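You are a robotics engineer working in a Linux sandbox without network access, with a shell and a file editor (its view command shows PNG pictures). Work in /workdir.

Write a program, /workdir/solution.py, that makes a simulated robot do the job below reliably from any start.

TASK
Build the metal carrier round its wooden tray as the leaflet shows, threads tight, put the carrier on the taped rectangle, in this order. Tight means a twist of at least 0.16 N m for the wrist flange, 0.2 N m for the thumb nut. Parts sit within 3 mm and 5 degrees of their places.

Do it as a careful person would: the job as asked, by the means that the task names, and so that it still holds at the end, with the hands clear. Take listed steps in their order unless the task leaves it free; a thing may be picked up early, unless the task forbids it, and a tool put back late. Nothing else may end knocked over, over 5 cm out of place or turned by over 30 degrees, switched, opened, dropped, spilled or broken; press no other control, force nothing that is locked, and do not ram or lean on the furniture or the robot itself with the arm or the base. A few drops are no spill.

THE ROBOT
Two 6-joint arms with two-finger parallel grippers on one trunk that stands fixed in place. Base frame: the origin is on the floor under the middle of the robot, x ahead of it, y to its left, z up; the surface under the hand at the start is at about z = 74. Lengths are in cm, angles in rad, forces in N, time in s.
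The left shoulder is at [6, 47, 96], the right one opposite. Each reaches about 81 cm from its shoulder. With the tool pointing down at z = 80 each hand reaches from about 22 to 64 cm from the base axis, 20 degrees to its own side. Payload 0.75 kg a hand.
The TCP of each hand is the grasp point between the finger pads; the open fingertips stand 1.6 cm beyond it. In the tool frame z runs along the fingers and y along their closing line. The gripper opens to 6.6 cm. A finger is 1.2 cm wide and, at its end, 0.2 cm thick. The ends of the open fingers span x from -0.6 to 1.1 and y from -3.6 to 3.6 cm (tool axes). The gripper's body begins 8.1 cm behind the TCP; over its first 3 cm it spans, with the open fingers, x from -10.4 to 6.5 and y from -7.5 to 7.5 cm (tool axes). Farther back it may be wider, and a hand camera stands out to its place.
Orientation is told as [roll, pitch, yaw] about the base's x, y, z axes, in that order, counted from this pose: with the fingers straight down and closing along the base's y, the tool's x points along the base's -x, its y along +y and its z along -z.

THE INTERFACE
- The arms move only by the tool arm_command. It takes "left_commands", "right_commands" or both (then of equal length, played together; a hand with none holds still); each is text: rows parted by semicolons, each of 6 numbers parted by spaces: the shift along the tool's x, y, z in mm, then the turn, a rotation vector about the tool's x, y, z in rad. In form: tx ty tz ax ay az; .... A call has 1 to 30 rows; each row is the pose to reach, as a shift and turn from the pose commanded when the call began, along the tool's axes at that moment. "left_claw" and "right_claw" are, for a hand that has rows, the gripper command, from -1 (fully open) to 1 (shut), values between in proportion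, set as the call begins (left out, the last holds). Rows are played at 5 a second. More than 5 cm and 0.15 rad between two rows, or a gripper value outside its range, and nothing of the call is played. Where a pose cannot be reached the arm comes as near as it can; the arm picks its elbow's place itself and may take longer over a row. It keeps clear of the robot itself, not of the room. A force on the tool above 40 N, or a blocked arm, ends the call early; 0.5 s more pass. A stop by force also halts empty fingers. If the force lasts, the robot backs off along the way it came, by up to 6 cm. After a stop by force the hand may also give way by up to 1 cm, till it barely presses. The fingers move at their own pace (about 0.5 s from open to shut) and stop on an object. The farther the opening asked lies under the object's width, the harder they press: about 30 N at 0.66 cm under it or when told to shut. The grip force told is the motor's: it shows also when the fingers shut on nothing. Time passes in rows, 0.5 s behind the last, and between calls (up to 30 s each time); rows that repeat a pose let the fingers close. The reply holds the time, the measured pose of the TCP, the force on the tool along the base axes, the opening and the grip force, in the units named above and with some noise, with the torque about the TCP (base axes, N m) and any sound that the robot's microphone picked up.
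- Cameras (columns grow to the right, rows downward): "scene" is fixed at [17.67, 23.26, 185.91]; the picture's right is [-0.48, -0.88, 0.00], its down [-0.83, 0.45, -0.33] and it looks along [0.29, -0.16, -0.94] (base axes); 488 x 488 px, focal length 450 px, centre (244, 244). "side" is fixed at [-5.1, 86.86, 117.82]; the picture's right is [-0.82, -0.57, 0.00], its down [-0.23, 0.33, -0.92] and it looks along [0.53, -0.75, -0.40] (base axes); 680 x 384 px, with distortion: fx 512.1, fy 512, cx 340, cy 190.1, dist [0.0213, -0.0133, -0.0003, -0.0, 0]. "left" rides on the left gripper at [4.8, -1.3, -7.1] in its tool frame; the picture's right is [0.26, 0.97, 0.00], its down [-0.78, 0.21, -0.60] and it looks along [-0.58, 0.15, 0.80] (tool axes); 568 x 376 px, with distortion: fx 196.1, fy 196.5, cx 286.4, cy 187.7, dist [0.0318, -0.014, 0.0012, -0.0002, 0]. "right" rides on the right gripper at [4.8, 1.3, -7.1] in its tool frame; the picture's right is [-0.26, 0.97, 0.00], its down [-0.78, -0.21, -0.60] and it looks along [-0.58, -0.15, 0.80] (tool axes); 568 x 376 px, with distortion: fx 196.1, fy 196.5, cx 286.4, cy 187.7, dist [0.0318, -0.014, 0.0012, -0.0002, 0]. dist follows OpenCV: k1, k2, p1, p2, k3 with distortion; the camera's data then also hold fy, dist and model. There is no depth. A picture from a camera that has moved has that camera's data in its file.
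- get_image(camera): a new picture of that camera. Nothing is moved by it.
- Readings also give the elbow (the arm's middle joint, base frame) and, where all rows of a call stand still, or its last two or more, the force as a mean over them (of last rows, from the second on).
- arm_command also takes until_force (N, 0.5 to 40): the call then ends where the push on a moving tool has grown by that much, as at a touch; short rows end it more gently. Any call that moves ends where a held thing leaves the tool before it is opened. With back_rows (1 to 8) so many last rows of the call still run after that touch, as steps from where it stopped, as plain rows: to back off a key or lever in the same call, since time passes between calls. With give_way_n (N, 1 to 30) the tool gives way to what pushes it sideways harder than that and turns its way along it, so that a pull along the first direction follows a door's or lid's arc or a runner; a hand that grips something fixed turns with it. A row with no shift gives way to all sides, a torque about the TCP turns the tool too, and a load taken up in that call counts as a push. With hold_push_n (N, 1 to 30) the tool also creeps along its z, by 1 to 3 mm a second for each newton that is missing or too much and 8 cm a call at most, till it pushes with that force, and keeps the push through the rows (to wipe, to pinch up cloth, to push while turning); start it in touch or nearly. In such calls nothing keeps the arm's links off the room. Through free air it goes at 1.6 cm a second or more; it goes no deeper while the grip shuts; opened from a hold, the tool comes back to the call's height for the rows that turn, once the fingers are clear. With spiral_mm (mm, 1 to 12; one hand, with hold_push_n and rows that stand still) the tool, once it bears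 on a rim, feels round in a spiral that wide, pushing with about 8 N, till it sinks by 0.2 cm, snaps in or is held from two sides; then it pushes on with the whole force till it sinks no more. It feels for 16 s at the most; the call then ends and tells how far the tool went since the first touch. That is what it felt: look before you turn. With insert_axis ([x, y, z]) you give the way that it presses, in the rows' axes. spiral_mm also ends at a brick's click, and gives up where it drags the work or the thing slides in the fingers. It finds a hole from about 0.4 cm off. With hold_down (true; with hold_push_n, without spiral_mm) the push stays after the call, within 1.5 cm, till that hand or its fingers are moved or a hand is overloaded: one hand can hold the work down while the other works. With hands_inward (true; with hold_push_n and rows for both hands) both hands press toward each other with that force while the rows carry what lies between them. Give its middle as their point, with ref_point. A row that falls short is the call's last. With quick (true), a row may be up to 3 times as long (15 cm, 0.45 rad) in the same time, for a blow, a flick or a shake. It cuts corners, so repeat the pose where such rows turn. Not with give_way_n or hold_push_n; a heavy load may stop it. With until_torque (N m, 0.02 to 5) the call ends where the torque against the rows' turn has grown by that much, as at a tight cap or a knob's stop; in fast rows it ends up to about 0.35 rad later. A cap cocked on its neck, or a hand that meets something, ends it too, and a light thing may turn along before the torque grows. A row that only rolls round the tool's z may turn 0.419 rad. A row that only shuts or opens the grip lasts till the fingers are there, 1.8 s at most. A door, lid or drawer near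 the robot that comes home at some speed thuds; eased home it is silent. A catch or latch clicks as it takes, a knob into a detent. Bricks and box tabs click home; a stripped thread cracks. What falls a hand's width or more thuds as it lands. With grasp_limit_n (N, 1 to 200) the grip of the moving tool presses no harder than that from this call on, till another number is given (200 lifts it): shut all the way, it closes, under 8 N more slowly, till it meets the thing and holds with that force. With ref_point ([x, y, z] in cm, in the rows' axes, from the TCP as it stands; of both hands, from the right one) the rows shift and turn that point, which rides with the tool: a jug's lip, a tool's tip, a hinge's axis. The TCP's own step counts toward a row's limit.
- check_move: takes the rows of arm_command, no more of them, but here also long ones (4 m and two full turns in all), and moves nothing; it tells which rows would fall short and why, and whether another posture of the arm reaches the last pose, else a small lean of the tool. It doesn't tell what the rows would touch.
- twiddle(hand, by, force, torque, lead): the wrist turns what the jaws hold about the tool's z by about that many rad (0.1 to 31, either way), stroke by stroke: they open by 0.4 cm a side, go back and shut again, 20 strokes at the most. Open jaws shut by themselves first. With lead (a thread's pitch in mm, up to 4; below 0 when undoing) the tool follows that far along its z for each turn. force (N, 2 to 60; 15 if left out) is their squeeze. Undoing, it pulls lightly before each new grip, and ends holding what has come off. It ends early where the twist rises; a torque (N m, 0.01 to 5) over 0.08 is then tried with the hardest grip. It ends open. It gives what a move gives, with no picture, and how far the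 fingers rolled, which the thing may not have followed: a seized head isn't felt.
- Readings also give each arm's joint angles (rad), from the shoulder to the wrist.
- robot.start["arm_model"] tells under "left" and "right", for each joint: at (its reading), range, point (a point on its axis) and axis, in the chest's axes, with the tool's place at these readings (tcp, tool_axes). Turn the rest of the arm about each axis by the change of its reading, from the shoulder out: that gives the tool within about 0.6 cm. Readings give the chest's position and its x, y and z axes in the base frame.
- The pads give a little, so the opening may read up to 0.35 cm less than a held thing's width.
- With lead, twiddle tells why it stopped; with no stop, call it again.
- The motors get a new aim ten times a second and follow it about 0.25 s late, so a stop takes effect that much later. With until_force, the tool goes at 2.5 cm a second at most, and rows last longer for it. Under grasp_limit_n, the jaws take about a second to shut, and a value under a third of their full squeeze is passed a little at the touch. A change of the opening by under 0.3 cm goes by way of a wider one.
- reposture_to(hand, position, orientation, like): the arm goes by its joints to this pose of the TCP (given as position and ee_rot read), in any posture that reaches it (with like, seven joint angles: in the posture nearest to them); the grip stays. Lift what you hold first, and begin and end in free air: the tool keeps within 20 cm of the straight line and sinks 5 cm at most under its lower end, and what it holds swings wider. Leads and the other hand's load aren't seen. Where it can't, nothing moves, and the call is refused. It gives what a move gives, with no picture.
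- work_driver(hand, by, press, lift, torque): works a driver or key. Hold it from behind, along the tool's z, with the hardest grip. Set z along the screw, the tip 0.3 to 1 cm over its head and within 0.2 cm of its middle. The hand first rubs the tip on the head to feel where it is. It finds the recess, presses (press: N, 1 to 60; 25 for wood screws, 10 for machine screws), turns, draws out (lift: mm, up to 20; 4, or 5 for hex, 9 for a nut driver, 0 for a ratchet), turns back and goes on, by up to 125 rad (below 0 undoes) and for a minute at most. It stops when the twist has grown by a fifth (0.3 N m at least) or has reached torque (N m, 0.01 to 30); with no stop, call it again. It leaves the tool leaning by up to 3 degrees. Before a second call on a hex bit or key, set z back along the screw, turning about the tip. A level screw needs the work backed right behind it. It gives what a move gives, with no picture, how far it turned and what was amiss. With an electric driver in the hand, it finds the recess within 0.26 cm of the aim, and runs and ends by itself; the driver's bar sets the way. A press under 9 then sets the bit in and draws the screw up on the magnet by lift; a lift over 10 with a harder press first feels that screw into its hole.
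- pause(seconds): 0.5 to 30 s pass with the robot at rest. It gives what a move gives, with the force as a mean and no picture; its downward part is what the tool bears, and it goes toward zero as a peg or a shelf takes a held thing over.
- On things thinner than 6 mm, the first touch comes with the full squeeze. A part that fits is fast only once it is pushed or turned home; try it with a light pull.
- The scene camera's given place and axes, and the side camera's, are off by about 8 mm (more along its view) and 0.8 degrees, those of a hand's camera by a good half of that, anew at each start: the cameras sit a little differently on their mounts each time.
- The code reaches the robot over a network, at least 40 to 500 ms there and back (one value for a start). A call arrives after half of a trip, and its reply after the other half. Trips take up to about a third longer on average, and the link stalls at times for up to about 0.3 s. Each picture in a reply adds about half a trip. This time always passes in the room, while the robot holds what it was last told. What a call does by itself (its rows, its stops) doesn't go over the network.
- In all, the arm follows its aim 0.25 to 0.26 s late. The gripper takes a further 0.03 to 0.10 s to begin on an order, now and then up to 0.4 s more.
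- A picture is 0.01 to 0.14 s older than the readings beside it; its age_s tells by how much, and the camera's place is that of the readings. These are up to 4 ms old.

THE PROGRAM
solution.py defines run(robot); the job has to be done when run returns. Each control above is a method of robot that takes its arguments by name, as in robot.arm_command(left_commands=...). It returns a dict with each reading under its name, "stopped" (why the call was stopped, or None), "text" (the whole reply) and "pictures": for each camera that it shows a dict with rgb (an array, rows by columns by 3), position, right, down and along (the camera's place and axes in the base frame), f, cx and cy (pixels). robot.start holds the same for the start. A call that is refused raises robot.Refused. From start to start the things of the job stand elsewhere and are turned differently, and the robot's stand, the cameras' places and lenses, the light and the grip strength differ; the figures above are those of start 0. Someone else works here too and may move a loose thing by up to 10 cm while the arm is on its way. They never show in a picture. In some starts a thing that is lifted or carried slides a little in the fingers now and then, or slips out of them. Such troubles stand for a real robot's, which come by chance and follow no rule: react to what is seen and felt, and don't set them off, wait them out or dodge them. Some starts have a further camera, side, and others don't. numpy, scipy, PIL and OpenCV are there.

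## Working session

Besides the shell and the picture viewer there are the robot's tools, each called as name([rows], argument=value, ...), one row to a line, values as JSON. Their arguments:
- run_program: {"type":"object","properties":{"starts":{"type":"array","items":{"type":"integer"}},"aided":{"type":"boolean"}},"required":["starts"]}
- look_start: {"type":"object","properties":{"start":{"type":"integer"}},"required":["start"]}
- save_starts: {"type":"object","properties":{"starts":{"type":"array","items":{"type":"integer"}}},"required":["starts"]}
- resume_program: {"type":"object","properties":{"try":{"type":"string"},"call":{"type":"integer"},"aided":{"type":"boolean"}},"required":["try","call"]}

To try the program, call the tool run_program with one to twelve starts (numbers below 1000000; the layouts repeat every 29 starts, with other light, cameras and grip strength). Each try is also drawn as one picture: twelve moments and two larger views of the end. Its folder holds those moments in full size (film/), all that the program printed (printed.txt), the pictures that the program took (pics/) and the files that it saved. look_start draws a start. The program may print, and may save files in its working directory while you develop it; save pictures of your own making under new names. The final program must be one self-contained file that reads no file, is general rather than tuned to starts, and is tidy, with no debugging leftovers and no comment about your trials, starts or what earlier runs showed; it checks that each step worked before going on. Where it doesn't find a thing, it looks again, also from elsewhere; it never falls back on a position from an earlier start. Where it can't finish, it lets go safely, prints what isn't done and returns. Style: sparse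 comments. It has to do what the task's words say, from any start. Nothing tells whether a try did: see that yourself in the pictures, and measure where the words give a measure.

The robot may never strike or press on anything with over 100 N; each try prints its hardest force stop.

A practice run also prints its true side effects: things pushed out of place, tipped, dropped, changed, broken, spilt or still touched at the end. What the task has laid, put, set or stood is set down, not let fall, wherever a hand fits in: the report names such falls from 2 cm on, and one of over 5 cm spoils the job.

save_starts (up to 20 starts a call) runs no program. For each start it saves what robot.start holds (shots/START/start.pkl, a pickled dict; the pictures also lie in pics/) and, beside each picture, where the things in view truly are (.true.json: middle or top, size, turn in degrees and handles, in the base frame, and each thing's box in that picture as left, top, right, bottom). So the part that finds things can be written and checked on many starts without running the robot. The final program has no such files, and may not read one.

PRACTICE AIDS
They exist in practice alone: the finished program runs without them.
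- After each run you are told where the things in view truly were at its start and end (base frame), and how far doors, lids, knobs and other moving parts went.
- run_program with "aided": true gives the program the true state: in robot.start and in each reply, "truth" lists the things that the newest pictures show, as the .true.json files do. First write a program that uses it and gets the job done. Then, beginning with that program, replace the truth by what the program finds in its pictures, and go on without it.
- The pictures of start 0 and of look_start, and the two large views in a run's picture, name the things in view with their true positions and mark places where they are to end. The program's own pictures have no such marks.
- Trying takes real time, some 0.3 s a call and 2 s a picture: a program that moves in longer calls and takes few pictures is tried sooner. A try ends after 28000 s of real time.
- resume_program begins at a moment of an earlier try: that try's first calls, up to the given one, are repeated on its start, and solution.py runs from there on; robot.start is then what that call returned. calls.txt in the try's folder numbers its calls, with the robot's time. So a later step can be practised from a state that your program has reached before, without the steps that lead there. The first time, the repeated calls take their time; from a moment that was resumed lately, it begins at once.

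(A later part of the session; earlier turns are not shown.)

run_program(starts=[2,11,19,21,26,28,96,97,73,91,80,85], aided=true)

```text
start 2: the program ran to its end; ended at 793 s after 434 calls; force stops 0; side effects: fr tray is still touched; fr round4 is still touched; picture: runs/020_start2/film.png
truly, at the start (base frame, cm): carrier middle [48.6, 1.0, 82.9], turned -97.0 degrees; short wooden tray middle [39.7, 27.0, 75.1], turned -80.0 degrees; inert cartridge middle [34.1, 47.7, 75.4], turned 3.0 degrees; inert cartridge middle [37.5, 47.7, 75.4], turned 3.0 degrees; inert cartridge middle [40.9, 47.8, 75.4], turned 3.0 degrees; inert cartridge middle [44.3, 47.8, 75.4], turned 3.0 degrees; inert cartridge middle [47.7, 47.8, 75.4], turned 3.0 degrees; pierced side plate middle [55.0, 41.6, 82.5], turned 5.0 degrees; pierced side plate middle [60.0, 42.0, 82.5], turned 5.0 degrees; air cylinder head middle [61.5, -37.1, 76.3], turned 64.0 degrees; thumb nut middle [31.2, 6.7, 74.7], turned 127.0 degrees; thumb nut middle [48.9, -22.5, 74.7], turned -116.0 degrees; wrist flange middle [65.4, 15.6, 75.8], turned -71.0 degrees; blue air coupler middle [55.1, 29.7, 75.4], turned 150.0 degrees; blue air coupler middle [63.7, -1.8, 75.4], turned -78.0 degrees; taped rectangle top [42.5, -28.5, 74.0], turned -90.0 degrees
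truly, at the end (base frame, cm): carrier middle [41.5, 22.1, 82.9], turned -91.0 degrees; short wooden tray middle [32.1, 43.2, 102.7], turned 6.0 degrees; inert cartridge middle [34.2, 47.7, 75.4], turned 3.0 degrees; inert cartridge middle [37.3, 47.7, 75.4], turned 1.0 degrees; inert cartridge middle [41.1, 48.2, 75.4], turned 1.0 degrees; inert cartridge middle [44.4, 47.8, 75.4], turned 3.0 degrees; inert cartridge middle [31.4, 49.9, 103.2], turned -87.0 degrees; pierced side plate middle [55.0, 41.6, 82.5], turned 5.0 degrees; pierced side plate middle [60.0, 42.0, 82.5], turned 5.0 degrees; air cylinder head middle [61.5, -37.1, 76.3], turned 64.0 degrees; thumb nut middle [28.7, 2.7, 74.7], turned 125.0 degrees; thumb nut middle [48.9, -22.5, 74.7], turned -116.0 degrees; wrist flange middle [65.4, 15.6, 75.8], turned -71.0 degrees; blue air coupler middle [55.1, 29.7, 75.4], turned 150.0 degrees; blue air coupler middle [63.7, -1.8, 75.4], turned -78.0 degrees; taped rectangle top [42.5, -28.5, 74.0], turned -90.0 degrees
                                             ~^^^^^^^^^^^^^^^
  File "solution.py", line 3064, in _
    say('* TROUBLE',trouble,'<'.join(x.name for x in tb[::-1] if x.name not in('_','<lambda>'))[:90]); snap(B); return f(B,trouble)
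                                                                                                                       ~^^^^^^^^^^^
  File "solution.py", line 2801, in recover
    self.find(thing)
    ~~~~~~~~~^^^^^^^
  File "solution.py", line 1833, in find
    raise Lost(f"the {thing.name} is nowhere to be seen")
<run_path>.Lost: the carrier is nowhere to be seen

[434 793s p162] real 872 cpu 77

start 11: the program ran to its end; ended at 1877 s after 1043 calls; force stops 0; side effects: none; picture: runs/020_start11/film.png
truly, at the start (base frame, cm): carrier middle [41.0, -8.5, 82.9], turned -90.0 degrees; short wooden tray middle [36.1, 14.1, 75.1], turned -89.0 degrees; inert cartridge middle [26.4, 32.9, 75.4], turned 9.0 degrees; inert cartridge middle [29.8, 33.3, 75.4], turned 9.0 degrees; inert cartridge middle [33.2, 33.7, 75.4], turned 9.0 degrees; inert cartridge middle [36.6, 34.1, 75.4], turned 9.0 degrees; inert cartridge middle [39.9, 34.5, 75.4], turned 9.0 degrees; pierced side plate middle [51.4, 17.4, 82.5], turned -6.0 degrees; pierced side plate middle [56.4, 16.8, 82.5], turned -6.0 degrees; air cylinder head middle [40.6, -36.8, 76.3], turned 39.0 degrees; thumb nut middle [25.7, -15.4, 74.7], turned -13.0 degrees; thumb nut middle [57.8, -6.5, 74.7], turned -141.0 degrees; wrist flange middle [58.8, 3.8, 75.8], turned 138.0 degrees; blue air coupler middle [64.0, -13.2, 75.4], turned -74.0 degrees; blue air coupler middle [68.4, 22.0, 75.4], turned -84.0 degrees; taped rectangle top [37.5, -43.5, 74.0], turned -90.0 degrees
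truly, at the end (base frame, cm): carrier middle [37.4, -43.5, 82.9], turned -90.0 degrees; short wooden tray middle [38.2, -43.4, 75.5], turned -90.0 degrees; inert cartridge middle [31.6, -43.1, 75.7], turned 179.0 degrees; inert cartridge middle [38.3, -43.3, 75.7], turned 121.0 degrees; inert cartridge middle [34.9, -43.2, 75.7], turned -179.0 degrees; inert cartridge middle [41.3, -43.2, 75.7], turned -3.0 degrees; inert cartridge middle [45.3, -43.2, 75.7], turned -180.0 degrees; pierced side plate middle [38.1, -35.4, 81.9], turned 90.0 degrees; pierced side plate middle [38.1, -51.6, 81.9], turned 90.0 degrees; air cylinder head middle [38.1, -43.5, 91.7], turned -90.0 degrees; thumb nut middle [38.1, -33.8, 90.9], turned -47.0 degrees; thumb nut middle [38.0, -53.2, 90.9], turned -77.0 degrees; wrist flange middle [38.1, -43.5, 94.6], turned -68.0 degrees; blue air coupler middle [38.1, -49.0, 94.1], turned 171.0 degrees; blue air coupler middle [38.2, -38.0, 94.1], turned -173.0 degrees; taped rectangle top [37.5, -43.5, 74.0], turned -90.0 degrees
[1043 1877s p249] real 2006 cpu 107

start 19: the program ran to its end; ended at 1316 s after 731 calls; force stops 0; side effects: fr round0 on the floor; picture: runs/020_start19/film.png
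truly, at the start (base frame, cm): carrier middle [44.9, -38.9, 82.9], turned -10.0 degrees; short wooden tray middle [40.5, 13.5, 75.1], turned -93.0 degrees; inert cartridge middle [33.3, 35.9, 75.4], turned -18.0 degrees; inert cartridge middle [36.5, 34.7, 75.4], turned -18.0 degrees; inert cartridge middle [39.7, 33.5, 75.4], turned -18.0 degrees; inert cartridge middle [42.9, 32.3, 75.4], turned -18.0 degrees; inert cartridge middle [46.1, 31.1, 75.4], turned -18.0 degrees; pierced side plate middle [57.8, 17.7, 82.5], turned -19.0 degrees; pierced side plate middle [62.5, 16.0, 82.5], turned -19.0 degrees; air cylinder head middle [72.6, -50.4, 76.3], turned 60.0 degrees; thumb nut middle [41.7, -7.7, 74.7], turned 36.0 degrees; thumb nut middle [58.0, -23.6, 74.7], turned 0.0 degrees; wrist flange middle [35.9, -1.0, 75.8], turned -46.0 degrees; blue air coupler middle [52.3, -20.6, 75.4], turned -43.0 degrees; blue air coupler middle [51.7, 2.7, 75.4], turned 101.0 degrees; taped rectangle top [42.5, -43.5, 74.0], turned -90.0 degrees
truly, at the end (base frame, cm): carrier middle [38.9, 7.8, 82.9], turned 25.0 degrees; short wooden tray middle [38.6, 8.6, 75.5], turned -155.0 degrees; inert cartridge middle [34.9, 17.1, 0.9], turned -129.0 degrees; inert cartridge middle [37.4, 11.7, 75.7], turned -62.0 degrees; inert cartridge middle [40.1, 5.5, 75.7], turned -61.0 degrees; inert cartridge middle [38.7, 8.6, 75.7], turned 116.0 degrees; inert cartridge middle [41.4, 2.7, 75.7], turned 116.0 degrees; pierced side plate middle [57.8, 17.7, 82.5], turned -19.0 degrees; pierced side plate middle [62.5, 16.0, 82.5], turned -19.0 degrees; air cylinder head middle [72.6, -50.4, 76.3], turned 60.0 degrees; thumb nut middle [28.8, 20.9, 74.7], turned 38.0 degrees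; thumb nut middle [60.8, -13.2, 74.7], turned -24.0 degrees; wrist flange middle [50.9, 24.8, 75.8], turned -20.0 degrees; blue air coupler middle [32.7, 24.9, 75.4], turned -20.0 degrees; blue air coupler middle [52.8, 30.5, 75.4], turned -140.0 degrees; taped rectangle top [42.5, -43.5, 74.0], turned -90.0 degrees
                                           ~^^^^^^^^^^^^^^^
  File "solution.py", line 3064, in _
    say('* TROUBLE',trouble,'<'.join(x.name for x in tb[::-1] if x.name not in('_','<lambda>'))[:90]); snap(B); return f(B,trouble)
                                                                                                                       ~^^^^^^^^^^^
  File "solution.py", line 2801, in recover
    self.find(thing)
    ~~~~~~~~~^^^^^^^
  File "solution.py", line 1833, in find
    raise Lost(f"the {thing.name} is nowhere to be seen")
<run_path>.Lost: the cartridge is nowhere to be seen

[731 1316s p260] real 1256 cpu 194

start 21: the program ran to its end; ended at 2003 s after 1153 calls; force stops 0; side effects: none; picture: runs/020_start21/film.png
truly, at the start (base frame, cm): carrier middle [53.0, -15.0, 82.9], turned 92.0 degrees; short wooden tray middle [38.4, 13.6, 75.1], turned -82.0 degrees; inert cartridge middle [32.6, 33.6, 75.4], turned -3.0 degrees; inert cartridge middle [36.0, 33.2, 75.4], turned -3.0 degrees; inert cartridge middle [39.4, 32.9, 75.4], turned -3.0 degrees; inert cartridge middle [42.8, 32.5, 75.4], turned -3.0 degrees; inert cartridge middle [46.2, 32.1, 75.4], turned -3.0 degrees; pierced side plate middle [54.1, 26.3, 82.5], turned 3.0 degrees; pierced side plate middle [59.1, 26.6, 82.5], turned 3.0 degrees; air cylinder head middle [59.8, -45.8, 76.3], turned -96.0 degrees; thumb nut middle [41.0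, -42.0, 74.7], turned -53.0 degrees; thumb nut middle [32.7, -12.3, 74.7], turned 27.0 degrees; wrist flange middle [60.2, 6.3, 75.8], turned -75.0 degrees; blue air coupler middle [70.9, 29.4, 75.4], turned 161.0 degrees; blue air coupler middle [66.1, 9.2, 75.4], turned -139.0 degrees; taped rectangle top [42.5, -43.5, 74.0], turned -90.0 degrees
truly, at the end (base frame, cm): carrier middle [42.6, -43.7, 82.9], turned -90.0 degrees; short wooden tray middle [43.5, -43.6, 75.5], turned -90.0 degrees; inert cartridge middle [43.8, -43.4, 75.7], turned 177.0 degrees; inert cartridge middle [47.0, -43.5, 75.7], turned 180.0 degrees; inert cartridge middle [40.0, -43.4, 75.7], turned -178.0 degrees; inert cartridge middle [50.5, -43.5, 75.7], turned 177.0 degrees; inert cartridge middle [36.6, -43.3, 75.7], turned -1.0 degrees; pierced side plate middle [43.4, -35.6, 81.9], turned 90.0 degrees; pierced side plate middle [43.3, -51.8, 81.9], turned 90.0 degrees; air cylinder head middle [43.4, -43.7, 91.7], turned -90.0 degrees; thumb nut middle [43.3, -53.4, 90.9], turned -6.0 degrees; thumb nut middle [43.4, -34.0, 90.9], turned -122.0 degrees; wrist flange middle [43.4, -43.7, 94.6], turned -168.0 degrees; blue air coupler middle [43.4, -49.2, 94.1], turned 153.0 degrees; blue air coupler middle [43.4, -38.2, 94.1], turned 7.0 degrees; taped rectangle top [42.5, -43.5, 74.0], turned -90.0 degrees
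[1153 2003s p274] real 2144 cpu 120

start 26: the program ran to its end; ended at 1596 s after 929 calls; force stops 0; side effects: none; picture: runs/020_start26/film.png
truly, at the start (base frame, cm): carrier middle [46.1, -5.9, 82.9], turned -133.0 degrees; short wooden tray middle [34.6, 21.3, 75.1], turned -94.0 degrees; inert cartridge middle [28.0, 41.1, 75.4], turned 18.0 degrees; inert cartridge middle [31.3, 42.0, 75.4], turned 18.0 degrees; inert cartridge middle [34.6, 42.8, 75.4], turned 18.0 degrees; inert cartridge middle [37.9, 43.7, 75.4], turned 18.0 degrees; inert cartridge middle [41.2, 44.6, 75.4], turned 18.0 degrees; pierced side plate middle [49.5, 33.8, 82.5], turned -4.0 degrees; pierced side plate middle [54.4, 33.4, 82.5], turned -4.0 degrees; air cylinder head middle [51.7, -45.2, 76.3], turned 140.0 degrees; thumb nut middle [65.8, 7.3, 74.7], turned 78.0 degrees; thumb nut middle [23.0, -25.7, 74.7], turned 157.0 degrees; wrist flange middle [55.8, 19.5, 75.8], turned -164.0 degrees; blue air coupler middle [63.2, 28.9, 75.4], turned 71.0 degrees; blue air coupler middle [26.5, 3.0, 75.4], turned 97.0 degrees; taped rectangle top [37.5, -33.5, 74.0], turned -90.0 degrees
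truly, at the end (base frame, cm): carrier middle [37.7, -33.4, 82.9], turned -90.0 degrees; short wooden tray middle [38.5, -33.3, 75.5], turned 90.0 degrees; inert cartridge middle [31.6, -33.1, 75.7], turned 0.0 degrees; inert cartridge middle [38.7, -33.1, 75.7], turned 4.0 degrees; inert cartridge middle [45.4, -33.1, 75.7], turned 160.0 degrees; inert cartridge middle [35.3, -33.1, 75.7], turned 2.0 degrees; inert cartridge middle [42.2, -33.1, 75.7], turned -180.0 degrees; pierced side plate middle [38.4, -25.3, 81.9], turned 90.0 degrees; pierced side plate middle [38.4, -41.5, 81.9], turned -90.0 degrees; air cylinder head middle [38.4, -33.5, 91.7], turned -90.0 degrees; thumb nut middle [38.4, -23.7, 90.9], turned -7.0 degrees; thumb nut middle [38.4, -43.1, 90.9], turned 38.0 degrees; wrist flange middle [38.4, -33.5, 94.6], turned -89.0 degrees; blue air coupler middle [38.4, -39.0, 94.1], turned 42.0 degrees; blue air coupler middle [38.4, -28.0, 94.1], turned -171.0 degrees; taped rectangle top [37.5, -33.5, 74.0], turned -90.0 degrees
[929 1596s p215] real 1690 cpu 85

start 28: the program ran to its end; ended at 1504 s after 873 calls; force stops 0; side effects: none; picture: runs/020_start28/film.png
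truly, at the start (base frame, cm): carrier middle [35.4, -0.6, 82.9], turned -93.0 degrees; short wooden tray middle [34.8, 22.6, 75.1], turned -90.0 degrees; inert cartridge middle [29.7, 41.2, 75.4], turned -1.0 degrees; inert cartridge middle [33.1, 41.0, 75.4], turned -1.0 degrees; inert cartridge middle [36.5, 40.8, 75.4], turned -1.0 degrees; inert cartridge middle [39.9, 40.6, 75.4], turned -1.0 degrees; inert cartridge middle [43.3, 40.4, 75.4], turned -1.0 degrees; pierced side plate middle [50.5, 26.5, 82.5], turned -1.0 degrees; pierced side plate middle [55.5, 26.4, 82.5], turned -1.0 degrees; air cylinder head middle [62.7, -43.1, 76.3], turned 84.0 degrees; thumb nut middle [39.7, -21.7, 74.7], turned 91.0 degrees; thumb nut middle [32.3, -20.3, 74.7], turned 93.0 degrees; wrist flange middle [75.8, 35.0, 75.8], turned -51.0 degrees; blue air coupler middle [63.1, 31.7, 75.4], turned 76.0 degrees; blue air coupler middle [66.1, 21.1, 75.4], turned 25.0 degrees; taped rectangle top [37.5, -33.5, 74.0], turned -90.0 degrees
truly, at the end (base frame, cm): carrier middle [37.3, -33.7, 82.9], turned -89.0 degrees; short wooden tray middle [38.2, -33.5, 75.5], turned -89.0 degrees; inert cartridge middle [38.2, -33.5, 75.7], turned 1.0 degrees; inert cartridge middle [44.9, -33.3, 75.7], turned 176.0 degrees; inert cartridge middle [31.5, -33.6, 75.7], turned -180.0 degrees; inert cartridge middle [41.5, -33.5, 75.7], turned -176.0 degrees; inert cartridge middle [34.6, -33.6, 75.7], turned 2.0 degrees; pierced side plate middle [38.0, -25.6, 81.9], turned -89.0 degrees; pierced side plate middle [38.1, -41.7, 81.9], turned 91.0 degrees; air cylinder head middle [38.0, -33.7, 91.7], turned -89.0 degrees; thumb nut middle [38.1, -43.4, 90.9], turned 47.0 degrees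; thumb nut middle [37.9, -24.0, 90.9], turned 126.0 degrees; wrist flange middle [38.0, -33.7, 94.6], turned 119.0 degrees; blue air coupler middle [37.9, -28.2, 94.1], turned 55.0 degrees; blue air coupler middle [38.1, -39.2, 94.1], turned 100.0 degrees; taped rectangle top [37.5, -33.5, 74.0], turned -90.0 degrees
[873 1504s p224] real 1598 cpu 91

start 96: the program ran to its end; ended at 1870 s after 1021 calls; force stops 0; side effects: none; picture: runs/020_start96/film.png
truly, at the start (base frame, cm): carrier middle [52.9, -9.6, 82.9], turned -89.0 degrees; short wooden tray middle [48.6, 17.4, 75.1], turned -93.0 degrees; inert cartridge middle [36.9, 38.1, 75.4], turned -8.0 degrees; inert cartridge middle [40.2, 37.4, 75.4], turned -8.0 degrees; inert cartridge middle [43.6, 36.8, 75.4], turned -8.0 degrees; inert cartridge middle [46.9, 36.2, 75.4], turned -8.0 degrees; inert cartridge middle [50.2, 35.5, 75.4], turned -8.0 degrees; pierced side plate middle [59.9, 35.3, 82.5], turned 14.0 degrees; pierced side plate middle [64.7, 36.5, 82.5], turned 14.0 degrees; air cylinder head middle [65.3, -46.3, 76.3], turned -2.0 degrees; thumb nut middle [33.7, -5.2, 74.7], turned 40.0 degrees; thumb nut middle [45.9, -27.9, 74.7], turned 33.0 degrees; wrist flange middle [69.4, 23.9, 75.8], turned -14.0 degrees; blue air coupler middle [69.8, 14.2, 75.4], turned 87.0 degrees; blue air coupler middle [66.8, -15.6, 75.4], turned 88.0 degrees; taped rectangle top [47.5, -38.5, 74.0], turned -90.0 degrees
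truly, at the end (base frame, cm): carrier middle [47.4, -38.5, 82.9], turned -90.0 degrees; short wooden tray middle [48.3, -38.3, 75.5], turned -90.0 degrees; inert cartridge middle [41.5, -38.2, 75.7], turned 3.0 degrees; inert cartridge middle [55.3, -38.1, 75.7], turned 171.0 degrees; inert cartridge middle [51.6, -38.1, 75.7], turned -178.0 degrees; inert cartridge middle [45.0, -38.2, 75.7], turned -178.0 degrees; inert cartridge middle [48.2, -38.1, 75.7], turned 8.0 degrees; pierced side plate middle [48.1, -30.4, 81.9], turned 90.0 degrees; pierced side plate middle [48.2, -46.6, 81.9], turned 90.0 degrees; air cylinder head middle [48.1, -38.5, 91.7], turned 90.0 degrees; thumb nut middle [48.1, -28.8, 90.9], turned -4.0 degrees; thumb nut middle [48.2, -48.2, 90.9], turned -84.0 degrees; wrist flange middle [48.1, -38.5, 94.6], turned -138.0 degrees; blue air coupler middle [48.1, -33.0, 94.1], turned -171.0 degrees; blue air coupler middle [48.2, -44.0, 94.1], turned 143.0 degrees; taped rectangle top [47.5, -38.5, 74.0], turned -90.0 degrees
[1021 1870s p234] real 1974 cpu 96

start 97: the program ran to its end; ended at 1952 s after 1090 calls; force stops 0; side effects: none; picture: runs/020_start97/film.png
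truly, at the start (base frame, cm): carrier middle [49.8, -10.8, 82.9], turned 77.0 degrees; short wooden tray middle [37.9, 18.4, 75.1], turned -85.0 degrees; inert cartridge middle [29.6, 40.0, 75.4], turned 1.0 degrees; inert cartridge middle [33.0, 39.9, 75.4], turned 1.0 degrees; inert cartridge middle [36.4, 39.8, 75.4], turned 1.0 degrees; inert cartridge middle [39.8, 39.7, 75.4], turned 1.0 degrees; inert cartridge middle [43.2, 39.6, 75.4], turned 1.0 degrees; pierced side plate middle [53.8, 31.0, 82.5], turned -10.0 degrees; pierced side plate middle [58.7, 30.1, 82.5], turned -10.0 degrees; air cylinder head middle [62.6, -38.4, 76.3], turned 159.0 degrees; thumb nut middle [29.1, -3.9, 74.7], turned 86.0 degrees; thumb nut middle [28.7, -13.3, 74.7], turned 124.0 degrees; wrist flange middle [73.6, 33.5, 75.8], turned 38.0 degrees; blue air coupler middle [30.6, 5.2, 75.4], turned -117.0 degrees; blue air coupler middle [55.7, 10.1, 75.4], turned 30.0 degrees; bearing middle [36.0, 99.0, 74.8], turned -90.0 degrees
truly, at the end (base frame, cm): carrier middle [42.6, -38.4, 82.9], turned 90.0 degrees; short wooden tray middle [41.8, -38.2, 75.5], turned -90.0 degrees; inert cartridge middle [41.7, -38.1, 75.7], turned -39.0 degrees; inert cartridge middle [48.7, -38.1, 75.7], turned -177.0 degrees; inert cartridge middle [35.0, -38.1, 75.7], turned -5.0 degrees; inert cartridge middle [45.5, -38.1, 75.7], turned 3.0 degrees; inert cartridge middle [38.5, -38.0, 75.7], turned 1.0 degrees; pierced side plate middle [41.9, -46.4, 81.9], turned 90.0 degrees; pierced side plate middle [42.0, -30.4, 81.9], turned -90.0 degrees; air cylinder head middle [42.0, -38.3, 91.7], turned 90.0 degrees; thumb nut middle [41.9, -48.1, 90.9], turned -109.0 degrees; thumb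 nut middle [42.0, -28.7, 90.9], turned 123.0 degrees; wrist flange middle [42.0, -38.3, 94.6], turned 83.0 degrees; blue air coupler middle [42.0, -43.8, 94.1], turned 89.0 degrees; blue air coupler middle [42.0, -32.8, 94.1], turned 54.0 degrees; taped rectangle top [42.5, -38.5, 74.0], turned -90.0 degrees
[1090 1952s p253] real 2071 cpu 98

start 73: the program ran to its end; ended at 1104 s after 641 calls; force stops 45, the hardest at 40 N; side effects: fr head is still touched; picture: runs/020_start73/film.png
truly, at the start (base frame, cm): carrier middle [56.9, -16.6, 82.9], turned -79.0 degrees; short wooden tray middle [45.7, 7.8, 75.1], turned -92.0 degrees; inert cartridge middle [33.4, 30.1, 75.4], turned 3.0 degrees; inert cartridge middle [36.8, 30.2, 75.4], turned 3.0 degrees; inert cartridge middle [40.2, 30.2, 75.4], turned 3.0 degrees; inert cartridge middle [43.6, 30.2, 75.4], turned 3.0 degrees; inert cartridge middle [47.0, 30.2, 75.4], turned 3.0 degrees; pierced side plate middle [54.6, 24.6, 82.5], turned 8.0 degrees; pierced side plate middle [59.5, 25.2, 82.5], turned 8.0 degrees; air cylinder head middle [42.0, -47.5, 76.3], turned 65.0 degrees; thumb nut middle [31.9, -25.6, 74.7], turned -74.0 degrees; thumb nut middle [29.9, -35.6, 74.7], turned -160.0 degrees; wrist flange middle [36.7, -14.9, 75.8], turned -108.0 degrees; blue air coupler middle [68.6, 11.4, 75.4], turned -117.0 degrees; blue air coupler middle [61.4, 38.6, 75.4], turned -166.0 degrees; taped rectangle top [42.5, -43.5, 74.0], turned -90.0 degrees
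truly, at the end (base frame, cm): carrier middle [38.2, 7.8, 82.9], turned -143.0 degrees; short wooden tray middle [38.7, 7.3, 75.5], turned -143.0 degrees; inert cartridge middle [42.6, 2.1, 75.7], turned -50.0 degrees; inert cartridge middle [36.5, 10.2, 75.7], turned 130.0 degrees; inert cartridge middle [40.7, 4.7, 75.7], turned 131.0 degrees; inert cartridge middle [39.0, 7.2, 75.7], turned 113.0 degrees; inert cartridge middle [34.4, 12.9, 75.7], turned -52.0 degrees; pierced side plate middle [45.1, 12.1, 81.9], turned 37.0 degrees; pierced side plate middle [32.2, 2.4, 81.9], turned 37.0 degrees; air cylinder head middle [36.4, -16.0, 76.4], turned 123.0 degrees; thumb nut middle [43.8, 41.3, 74.7], turned -73.0 degrees; thumb nut middle [29.9, 19.5, 74.7], turned 55.0 degrees; wrist flange middle [37.5, 43.3, 75.8], turned -107.0 degrees; blue air coupler middle [68.6, 11.4, 75.4], turned -117.0 degrees; blue air coupler middle [61.4, 38.6, 75.4], turned -166.0 degrees; taped rectangle top [42.5, -43.5, 74.0], turned -90.0 degrees
arm,target,*a,**k); say('* set_down',t.name,fmt(target),'->',fmt(t.pose)); return r
                        ~^^^^^^^^^^^^^^^^^^^^^
  File "solution.py", line 2041, in set_down
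    self.travel(arm, (target @ thing.rel.inv).shifted(2.8 * EZ))
    ~~~~~~~~~~~^^^^^^^^^^^^^^^^^^^^^^^^^^^^^^^^^^^^^^^^^^^^^^^^^
  File "solution.py", line 1663, in travel
    self.go(arm, goal, 2.4 if self.holding(arm) else 3.2)
    ~~~~~~~^^^^^^^^^^^^^^^^^^^^^^^^^^^^^^^^^^^^^^^^^^^^^^
  File "solution.py", line 1658, in go
    raise Trouble(f"the {arm.name} arm is held up")
<run_path>.Trouble: the left arm is held up

[641 1104s p161] real 1005 cpu 76

start 91: the program ran to its end; ended at 1536 s after 862 calls; force stops 0; side effects: none; picture: runs/020_start91/film.png
truly, at the start (base frame, cm): carrier middle [46.8, 5.0, 82.9], turned -90.0 degrees; short wooden tray middle [42.4, 30.8, 75.1], turned -81.0 degrees; inert cartridge middle [35.0, 49.1, 75.4], turned 10.0 degrees; inert cartridge middle [38.3, 49.6, 75.4], turned 10.0 degrees; inert cartridge middle [41.7, 50.0, 75.4], turned 10.0 degrees; inert cartridge middle [45.1, 50.5, 75.4], turned 10.0 degrees; inert cartridge middle [48.4, 51.0, 75.4], turned 10.0 degrees; pierced side plate middle [59.7, 43.3, 82.5], turned 12.0 degrees; pierced side plate middle [64.6, 44.4, 82.5], turned 12.0 degrees; air cylinder head middle [31.3, -5.1, 76.3], turned 89.0 degrees; thumb nut middle [60.6, 14.0, 74.7], turned -1.0 degrees; thumb nut middle [46.6, -21.5, 74.7], turned -11.0 degrees; wrist flange middle [65.9, 19.9, 75.8], turned 46.0 degrees; blue air coupler middle [60.3, 28.1, 75.4], turned 130.0 degrees; blue air coupler middle [62.1, -15.5, 75.4], turned -102.0 degrees; taped rectangle top [42.5, -28.5, 74.0], turned -90.0 degrees
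truly, at the end (base frame, cm): carrier middle [42.4, -28.4, 82.9], turned -90.0 degrees; short wooden tray middle [43.2, -28.3, 75.5], turned -90.0 degrees; inert cartridge middle [49.9, -28.2, 75.7], turned 3.0 degrees; inert cartridge middle [36.6, -28.1, 75.7], turned 4.0 degrees; inert cartridge middle [46.9, -28.1, 75.7], turned -180.0 degrees; inert cartridge middle [40.1, -28.1, 75.7], turned -180.0 degrees; inert cartridge middle [43.5, -28.1, 75.7], turned 177.0 degrees; pierced side plate middle [43.1, -20.4, 81.9], turned -90.0 degrees; pierced side plate middle [43.1, -36.5, 81.9], turned 90.0 degrees; air cylinder head middle [43.0, -28.5, 91.7], turned -90.0 degrees; thumb nut middle [43.1, -18.7, 90.9], turned 118.0 degrees; thumb nut middle [43.0, -38.1, 90.9], turned -141.0 degrees; wrist flange middle [43.0, -28.5, 94.6], turned -154.0 degrees; blue air coupler middle [43.1, -23.0, 94.1], turned -94.0 degrees; blue air coupler middle [43.0, -34.0, 94.1], turned 146.0 degrees; taped rectangle top [42.5, -28.5, 74.0], turned -90.0 degrees
[862 1536s p199] real 1667 cpu 76

start 80: the program ran to its end; ended at 1470 s after 833 calls; force stops 0; side effects: none; picture: runs/020_start80/film.png
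truly, at the start (base frame, cm): carrier middle [44.2, 4.0, 82.9], turned 99.0 degrees; short wooden tray middle [45.4, 29.6, 75.1], turned -88.0 degrees; inert cartridge middle [35.0, 50.2, 75.4], turned -10.0 degrees; inert cartridge middle [38.3, 49.5, 75.4], turned -10.0 degrees; inert cartridge middle [41.6, 48.7, 75.4], turned -10.0 degrees; inert cartridge middle [44.9, 48.0, 75.4], turned -10.0 degrees; inert cartridge middle [48.2, 47.2, 75.4], turned -10.0 degrees; pierced side plate middle [63.4, 42.3, 82.5], turned 16.0 degrees; pierced side plate middle [68.2, 43.7, 82.5], turned 16.0 degrees; air cylinder head middle [65.1, -33.2, 76.3], turned 11.0 degrees; thumb nut middle [29.6, -15.6, 74.7], turned 115.0 degrees; thumb nut middle [53.8, -23.0, 74.7], turned 138.0 degrees; wrist flange middle [64.5, 30.2, 75.8], turned 142.0 degrees; blue air coupler middle [64.3, 9.8, 75.4], turned -179.0 degrees; blue air coupler middle [67.4, 24.1, 75.4], turned 65.0 degrees; taped rectangle top [42.5, -28.5, 74.0], turned -90.0 degrees
truly, at the end (base frame, cm): carrier middle [42.3, -28.6, 82.9], turned 91.0 degrees; short wooden tray middle [41.6, -28.5, 75.5], turned -90.0 degrees; inert cartridge middle [41.6, -28.3, 75.7], turned -172.0 degrees; inert cartridge middle [48.7, -28.2, 75.7], turned -179.0 degrees; inert cartridge middle [38.4, -28.3, 75.7], turned 3.0 degrees; inert cartridge middle [45.0, -28.3, 75.7], turned 2.0 degrees; inert cartridge middle [35.1, -28.5, 75.7], turned -177.0 degrees; pierced side plate middle [41.8, -36.7, 81.9], turned 91.0 degrees; pierced side plate middle [41.6, -20.5, 81.9], turned 91.0 degrees; air cylinder head middle [41.6, -28.6, 91.7], turned -89.0 degrees; thumb nut middle [41.7, -38.3, 90.9], turned -131.0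 degrees; thumb nut middle [41.5, -18.9, 90.9], turned -24.0 degrees; wrist flange middle [41.6, -28.6, 94.6], turned 155.0 degrees; blue air coupler middle [41.7, -34.1, 94.1], turned 29.0 degrees; blue air coupler middle [41.5, -23.1, 94.1], turned -98.0 degrees; taped rectangle top [42.5, -28.5, 74.0], turned -90.0 degrees
[833 1470s p204] real 1534 cpu 79

start 85: the program ran to its end; ended at 1789 s after 982 calls; force stops 0; side effects: none; picture: runs/020_start85/film.png
truly, at the start (base frame, cm): carrier middle [39.7, -5.5, 82.9], turned -85.0 degrees; short wooden tray middle [34.3, 21.4, 75.1], turned -95.0 degrees; inert cartridge middle [27.1, 44.1, 75.4], turned 4.0 degrees; inert cartridge middle [30.5, 44.2, 75.4], turned 4.0 degrees; inert cartridge middle [33.9, 44.3, 75.4], turned 4.0 degrees; inert cartridge middle [37.3, 44.4, 75.4], turned 4.0 degrees; inert cartridge middle [40.7, 44.5, 75.4], turned 4.0 degrees; pierced side plate middle [50.2, 32.6, 82.5], turned 21.0 degrees; pierced side plate middle [54.9, 34.4, 82.5], turned 21.0 degrees; air cylinder head middle [56.6, -41.7, 76.3], turned 12.0 degrees; thumb nut middle [23.3, 5.9, 74.7], turned 174.0 degrees; thumb nut middle [49.8, -26.7, 74.7], turned -179.0 degrees; wrist flange middle [60.3, -13.2, 75.8], turned 44.0 degrees; blue air coupler middle [61.5, -6.2, 75.4], turned -17.0 degrees; blue air coupler middle [67.0, 35.8, 75.4], turned -65.0 degrees; taped rectangle top [37.5, -33.5, 74.0], turned -90.0 degrees
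truly, at the end (base frame, cm): carrier middle [37.3, -33.4, 82.9], turned -89.0 degrees; short wooden tray middle [38.1, -33.3, 75.5], turned 91.0 degrees; inert cartridge middle [38.4, -33.1, 75.7], turned 178.0 degrees; inert cartridge middle [44.9, -33.0, 75.7], turned 4.0 degrees; inert cartridge middle [31.3, -33.2, 75.7], turned 3.0 degrees; inert cartridge middle [35.0, -33.1, 75.7], turned -179.0 degrees; inert cartridge middle [41.9, -33.1, 75.7], turned -179.0 degrees; pierced side plate middle [37.9, -25.4, 81.9], turned -89.0 degrees; pierced side plate middle [38.1, -41.5, 81.9], turned 91.0 degrees; air cylinder head middle [38.0, -33.5, 91.7], turned -90.0 degrees; thumb nut middle [37.9, -23.7, 90.9], turned -174.0 degrees; thumb nut middle [38.1, -43.1, 90.9], turned -71.0 degrees; wrist flange middle [38.0, -33.5, 94.6], turned -88.0 degrees; blue air coupler middle [38.1, -39.0, 94.1], turned -114.0 degrees; blue air coupler middle [38.0, -28.0, 94.1], turned 57.0 degrees; taped rectangle top [37.5, -33.5, 74.0], turned -90.0 degrees
[982 1789s p237] real 1887 cpu 98
```

```bash
cd /workdir && cat lg.sh && grep -c . dry_syn.txt; grep -E 'FAIL|!' dry_syn.txt | cut -c1-300; for s in 2 11 19 21 26 28 96 97 73 91 80 85; do echo "== $s"; grep -E '\* (TROUBLE|DROP|END)' runs/020_start$s/log.txt | cut -c1-150 | head -20; done
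```

```text
#!/bin/bash
# lg.sh RUN START [level] [from call] [to call]
f=runs/$(printf %03d $((10#$1)))_start$2/log.txt; pat='\] \*'; [ "$3" = 2 ] && pat='\] (\*|  [a-z<])'; [ "$3" = 3 ] && pat='\]'
grep -E "^\[[0-9]+ .*$pat" $f | grep -vE "> stops so far[^|]*$" | awk -v a=${4:-0} -v b=${5:-99999} '{n=substr($1,2)+0; if(n>=a&&n<=b)print}' | sed -E 's/ +/ /g; s/\[ /[/g; s/ \]/]/g; s/74\.0[01] //g; s/ t0\.[0-2]\)/)/g; s/fit pic //' | cut -c1-${W:-190}
40
== 2
[154 313s p54] * DROP cartridge (43.58 41.03 93.17 y-89.4 t1.3) 15 51
[157 316s p55] * TROUBLE the cartridge has slipped out check_hold<lodge2<install<persist
[334 602s p118] * TROUBLE the cartridge is not where it should be measure<inspect<lodge<lodge2<install<persist
    try: play_steps(B); B.withdraw(); say('* END',B.undone)
    say('* TROUBLE',trouble,'<'.join(x.name for x in tb[::-1] if x.name not in('_','<lambda>'))[:90]); snap(B); return f(B,trouble)
== 11
[147 295s p54] * DROP cartridge (28.05 17.16 79.63 y-115.4 t0.3) 18 22
[150 298s p55] * TROUBLE the cartridge has slipped out check_hold<lodge2<install<persist
[161 317s p58] * TROUBLE the fingers do not get round the cartridge come_to<grasp<take<fetch<install<persist
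[195 365s p66] * DROP cartridge (38.08 30.02 79.78 y-41.3 t1.1) 9 46
[198 368s p67] * TROUBLE the cartridge has slipped out check_hold<lodge2<install<persist
[251 459s p82] * TROUBLE the cartridge has to be taken anew way_in<align<aim<insert<lodge<lodge2<install<persist
[261 479s p84] * DROP cartridge (32.42 28.61 83.69 y-18.5 t0.6) 12 46
[264 482s p85] * TROUBLE the cartridge has slipped out check_hold<lodge2<install<persist
[715 1274s p189] * TROUBLE the nut is not where it should be measure<come_to<poise<wrench<tighten<persist
[1043 1877s p249] * END []
== 19
[251 457s p73] * DROP cartridge (43.89 5.38 85.10 y24.6 t0.8) 47 51
[254 460s p74] * TROUBLE the cartridge has slipped out check_hold<lodge2<install<persist
[299 529s p84] * DROP cartridge (37.53 30.76 83.09 y-119.5 t1.1) 7 46
[302 532s p85] * TROUBLE the cartridge has slipped out check_hold<lodge2<install<persist
[508 926s p167] * DROP cartridge (37.90 12.34 85.11 y25.6 t0.3) 38 46
[511 929s p168] * TROUBLE the cartridge has slipped out check_hold<lodge2<install<persist
[563 1008s p183] * TROUBLE the cartridge cannot be brought to its place fetch<install<persist
    try: play_steps(B); B.withdraw(); say('* END',B.undone)
    say('* TROUBLE',trouble,'<'.join(x.name for x in tb[::-1] if x.name not in('_','<lambda>'))[:90]); snap(B); return f(B,trouble)
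== 21
[169 322s p58] * DROP cartridge (32.29 22.80 87.65 y-127.0 t0.2) 17 39
[172 325s p59] * TROUBLE the cartridge has slipped out check_hold<lodge2<install<persist
[219 392s p70] * DROP cartridge (36.32 12.77 80.45 y43.7 t0.2) 40 41
[222 394s p71] * TROUBLE the cartridge has slipped out check_hold<lodge2<install<persist
[262 457s p81] * DROP cartridge (32.12 30.37 79.64 y-95.1 t0.1) 5 32
[265 460s p82] * TROUBLE the cartridge has slipped out check_hold<lodge2<install<persist
[560 948s p160] * TROUBLE the nut is not where it should be measure<come_to<grasp<take<carry<relay<<genexpr><fetch<install<persist
[714 1237s p191] * TROUBLE the fingers do not get round the nut come_to<poise<wrench<tighten<persist
[1087 1878s p254] * TROUBLE the carrier is not where it should be pull<drag<deliver<persist
[1102 1911s p258] * TROUBLE the carrier is not where it should be pull<drag<deliver<persist
[1116 1937s p262] * TROUBLE the carrier is not where it should be pull<drag<deliver<persist
[1132 1967s p267] * TROUBLE the carrier is not where it should be pull<drag<deliver<persist
[1153 2003s p274] * END ['a nut took a twist of only 0.19 N m', 'a nut took a twist of only 0.20 N m']
== 26
[121 244s p40] * DROP cartridge (27.85 40.78 79.06 y-77.5 t0.4) 2 26
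[124 247s p41] * TROUBLE the cartridge has slipped out check_hold<lodge2<install<persist
[168 310s p53] * DROP cartridge (36.36 19.57 83.67 y43.2 t0.1) 41 47
[171 312s p54] * TROUBLE the cartridge has slipped out check_hold<lodge2<install<persist
[212 376s p64] * DROP cartridge (31.20 41.49 79.69 y-74.8 t0.6) 2 39
[215 379s p65] * TROUBLE the cartridge has slipped out check_hold<lodge2<install<persist
[929 1596s p215] * END []
== 28
[120 235s p44] * DROP cartridge (32.29 33.58 89.61 y-98.2 t1.6) 23 49
[123 237s p45] * TROUBLE the cartridge has slipped out check_hold<lodge2<install<persist
[165 308s p55] * DROP cartridge (36.97 24.17 90.33 y42.4 t0.4) 44 56
[168 311s p56] * TROUBLE the cartridge has slipped out check_hold<lodge2<install<persist
[210 377s p66] * DROP cartridge (29.99 41.07 79.10 y-92.8 t0.0) 2 44
[213 379s p67] * TROUBLE the cartridge has slipped out check_hold<lodge2<install<persist
[864 1489s p220] * TROUBLE the carrier is not where it should be pull<drag<deliver<persist
[873 1504s p224] * END []
== 96
[100 205s p39] * TROUBLE the nut has slipped out check_hold<glance<take<carry<relay<shift_carrier<move_in<place_for_building<persist
[173 335s p58] * TROUBLE the cartridge has slipped out check_hold<glance<take<fetch<install<persist
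[1021 1870s p234] * END []
== 97
[561 1013s p165] * TROUBLE the nut is not where it should be measure<come_to<grasp<take<fetch<install<persist
[1090 1952s p253] * END ['a nut took a twist of only 0.15 N m']
== 73
[295 555s p81] * TROUBLE the cartridge has to be taken anew way_in<align<aim<insert<lodge<lodge2<install<persist
[335 626s p92] * TROUBLE the cartridge has to be taken anew way_in<align<aim<insert<lodge<lodge2<install<persist
[524 921s p146] * TROUBLE the left arm is held up go<travel<set_down<carry<relay<<genexpr><fetch<install<persist
[548 961s p151] * TROUBLE the fingers do not get round the head come_to<grasp<take<carry<relay<<genexpr><fetch<install<persist
[559 978s p153] * TROUBLE the fingers do not get round the head come_to<grasp<take<carry<relay<<genexpr><fetch<install<persist
[586 1016s p157] * TROUBLE the left arm is held up go<travel<set_down<carry<relay<<genexpr><fetch<install<persist
[593 1027s p157] * TROUBLE the left arm is held up go<travel<set_down<put_aside<recover<rec<persist
[600 1039s p157] * TROUBLE the left arm is held up go<travel<set_down<put_aside<recover<rec<persist
[634 1093s p161] * TROUBLE the left arm is held up go<travel<set_down<carry<relay<<genexpr><fetch<install<persist
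    try: play_steps(B); B.withdraw(); say('* END',B.undone)
    say('* TROUBLE',trouble,'<'.join(x.name for x in tb[::-1] if x.name not in('_','<lambda>'))[:90]); snap(B); return f(B,trouble)
== 91
[862 1536s p199] * END []
== 80
[833 1470s p204] * END []
== 85
[355 643s p114] * TROUBLE the nut has slipped out check_hold<glance<take<fetch<install<persist
[460 843s p133] * TROUBLE the nut has slipped out check_hold<glance<take<fetch<install<persist
[855 1562s p198] * TROUBLE the carrier is not where it should be pull<drag<deliver<persist
[872 1598s p202] * TROUBLE the carrier is not where it should be pull<drag<deliver<persist
[888 1625s p206] * TROUBLE the carrier is not where it should be pull<drag<deliver<persist
[902 1648s p210] * TROUBLE the carrier is not where it should be pull<drag<deliver<persist
[941 1712s p223] * TROUBLE the carrier is not where it should be pull<drag<deliver<persist
[959 1745s p229] * TROUBLE the carrier is not where it should be pull<drag<deliver<persist
[975 1773s p234] * TROUBLE the carrier is not where it should be pull<drag<deliver<persist
[982 1789s p237] * END []
```

```bash
cd /workdir && W=210 ./lg.sh 20 73 2 470 560; cat cl.py | head -30
```

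```text
[473 833s p136] sight plate [0.07 0.34 3.04|0.7 -0.2 0.0] w0.34 F[-1. 6. -4.] T[8.08 0.22 10.9] y-180 t0
[473 833s p136] aligned [0.07 0.34 3.04|0.7 -0.2 0.0]
[474 836s p136] dipped [0.04 0.03 1.80|-0.4 0.1 0.2] w0.34 F[0. 2. 4.] T[8.1 0.08 9.7] y-180 t1
[477 841s p136] lower True calls 3 [-0.03 0.16 0.03|0.4 0.0 0.2] w0.34 F[2. -3. 5.] T[8.1 0.08 7.9] y-180 t0
[479 841s p138] sight plate [0.00 0.19 0.06|-0.0 0.1 -0.6] w0.34 F[2. -3. 5.] T[8.1 0.08 7.9] y-180 t0
[488 851s p140] * installed plate [-0.00 -0.07 -0.03|-0.3 -0.1 0.4] T[8.04 0. 7.9] y-180 t0
[488 851s p140] * STEP 6 the head
[488 851s p140] * take right head (41.56 -47.85 y65.0) lean0 skew0 cost0.0
[498 871s p142] taken w3.75 F[-1. -0. -14.] inhand [0.01 0.01 -0.03|0.3 -0.5 0.1] T[30.25 45.75 6.] y-152 t0
[506 885s p144] * set_down head (36.00 -17.00 y120.0) -> (36.18 -16.80 74.05 y120.0)
[506 885s p144] * take left head (36.18 -16.80 74.05 y120.0) lean-45 skew0 cost19.6
[517 908s p145] <arm_command> stops so far: 1, the hardest at 40 N | stopped in row 7 (left hand): the force on the tool passed its limit at 40 N (the readings are from after the stop); the commanded pose is no
[518 908s p146] taken w3.75 F[-5. 11. 2.] inhand [-0.12 -0.03 0.05|0.3 -0.5 -0.3] T[16. 16.54 2.3] y-97 t0
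[519 910s p146] <arm_command> stops so far: 2, the hardest at 40 N | stopped in row 5 (left hand): the force on the tool passed its limit at 40 N (the readings are from after the stop); the commanded pose is no
[520 912s p146] <arm_command> stops so far: 3, the hardest at 40 N | stopped in row 6 (left hand): the force on the tool passed its limit at 40 N (the readings are from after the stop); the commanded pose is no
[521 914s p146] <arm_command> stops so far: 4, the hardest at 40 N | stopped in row 5 (left hand): the force on the tool passed its limit at 40 N (the readings are from after the stop); the commanded pose is no
[522 916s p146] <arm_command> stops so far: 5, the hardest at 40 N | stopped in row 7 (left hand): the force on the tool passed its limit at 40 N (the readings are from after the stop); the commanded pose is no
[523 918s p146] <arm_command> stops so far: 6, the hardest at 40 N | stopped in row 5 (left hand): the force on the tool passed its limit at 40 N (the readings are from after the stop); the commanded pose is no
[524 921s p146] <arm_command> stops so far: 7, the hardest at 40 N | stopped in row 11 (left hand): the arm was blocked; the commanded pose is now the measured one
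[524 921s p146] * TROUBLE the left arm is held up go<travel<set_down<carry<relay<<genexpr><fetch<install<persist
[525 922s p146] <arm_command> stops so far: 8, the hardest at 40 N | stopped in row 5 (left hand): the force on the tool passed its limit at 40 N (the readings are from after the stop); the commanded pose is no
[526 924s p146] <arm_command> stops so far: 9, the hardest at 40 N | stopped in row 6 (left hand): the force on the tool passed its limit at 40 N (the readings are from after the stop); the commanded pose is no
[527 926s p146] <arm_command> stops so far: 10, the hardest at 40 N | stopped in row 8 (left hand): the arm was blocked; the commanded pose is now the measured one
[528 928s p146] <arm_command> stops so far: 11, the hardest at 40 N | stopped in row 5 (left hand): the force on the tool passed its limit at 40 N (the readings are from after the stop); the commanded pose is n
[536 942s p148] * set_down head (38.00 -15.00 y135.0) -> (38.17 -16.27 74.05 y135.4)
[536 942s p148] * take left head (38.17 -16.27 74.05 y135.4) lean-45 skew0 cost26.8
[548 961s p151] * TROUBLE the fingers do not get round the head come_to<grasp<take<carry<relay<<genexpr><fetch<install<persist
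[549 963s p151] * take left head (38.32 -16.36 73.98 y135.5 t0.4) lean-45 skew0 cost29.9
[559 978s p153] * TROUBLE the fingers do not get round the head come_to<grasp<take<carry<relay<<genexpr><fetch<install<persist
[560 980s p153] * take left head (38.28 -16.36 73.97 y135.5) lean-45 skew0 cost29.3
# cl.py RUN START from to : calls with width, force, position
import sys,pickle,numpy as np
d=pickle.load(open('/workdir/runs/%03d_start%s/data.pkl'%(int(sys.argv[1]),sys.argv[2]),'rb'))
for i in range(int(sys.argv[3]),int(sys.argv[4])+1):
    k,a,r=d['calls'][i-1]
    if k=='get_image': print(i,'pic',a['camera']); continue
    h='left' if 'left_commands' in a else 'right'
    rows=a[h+'_commands'].split(';'); last=np.array(rows[-1].split(),float)
    print(i,'%.1f'%r['time'],h[0],len(rows),np.round(last[:3]).astype(int),{k.replace(h+'_',''):round(v,2) for k,v in a.items() if 'commands' not in k} or '',np.round(r[h+'_position'],1),'w%.2f g%.0f'%(r[h+'_gripper_width'],r[h+'_finger_force']),np.round(r[h+'_force']).astype(int),(r['stopped'] or '')[:70],r.get('heard') or '')
```

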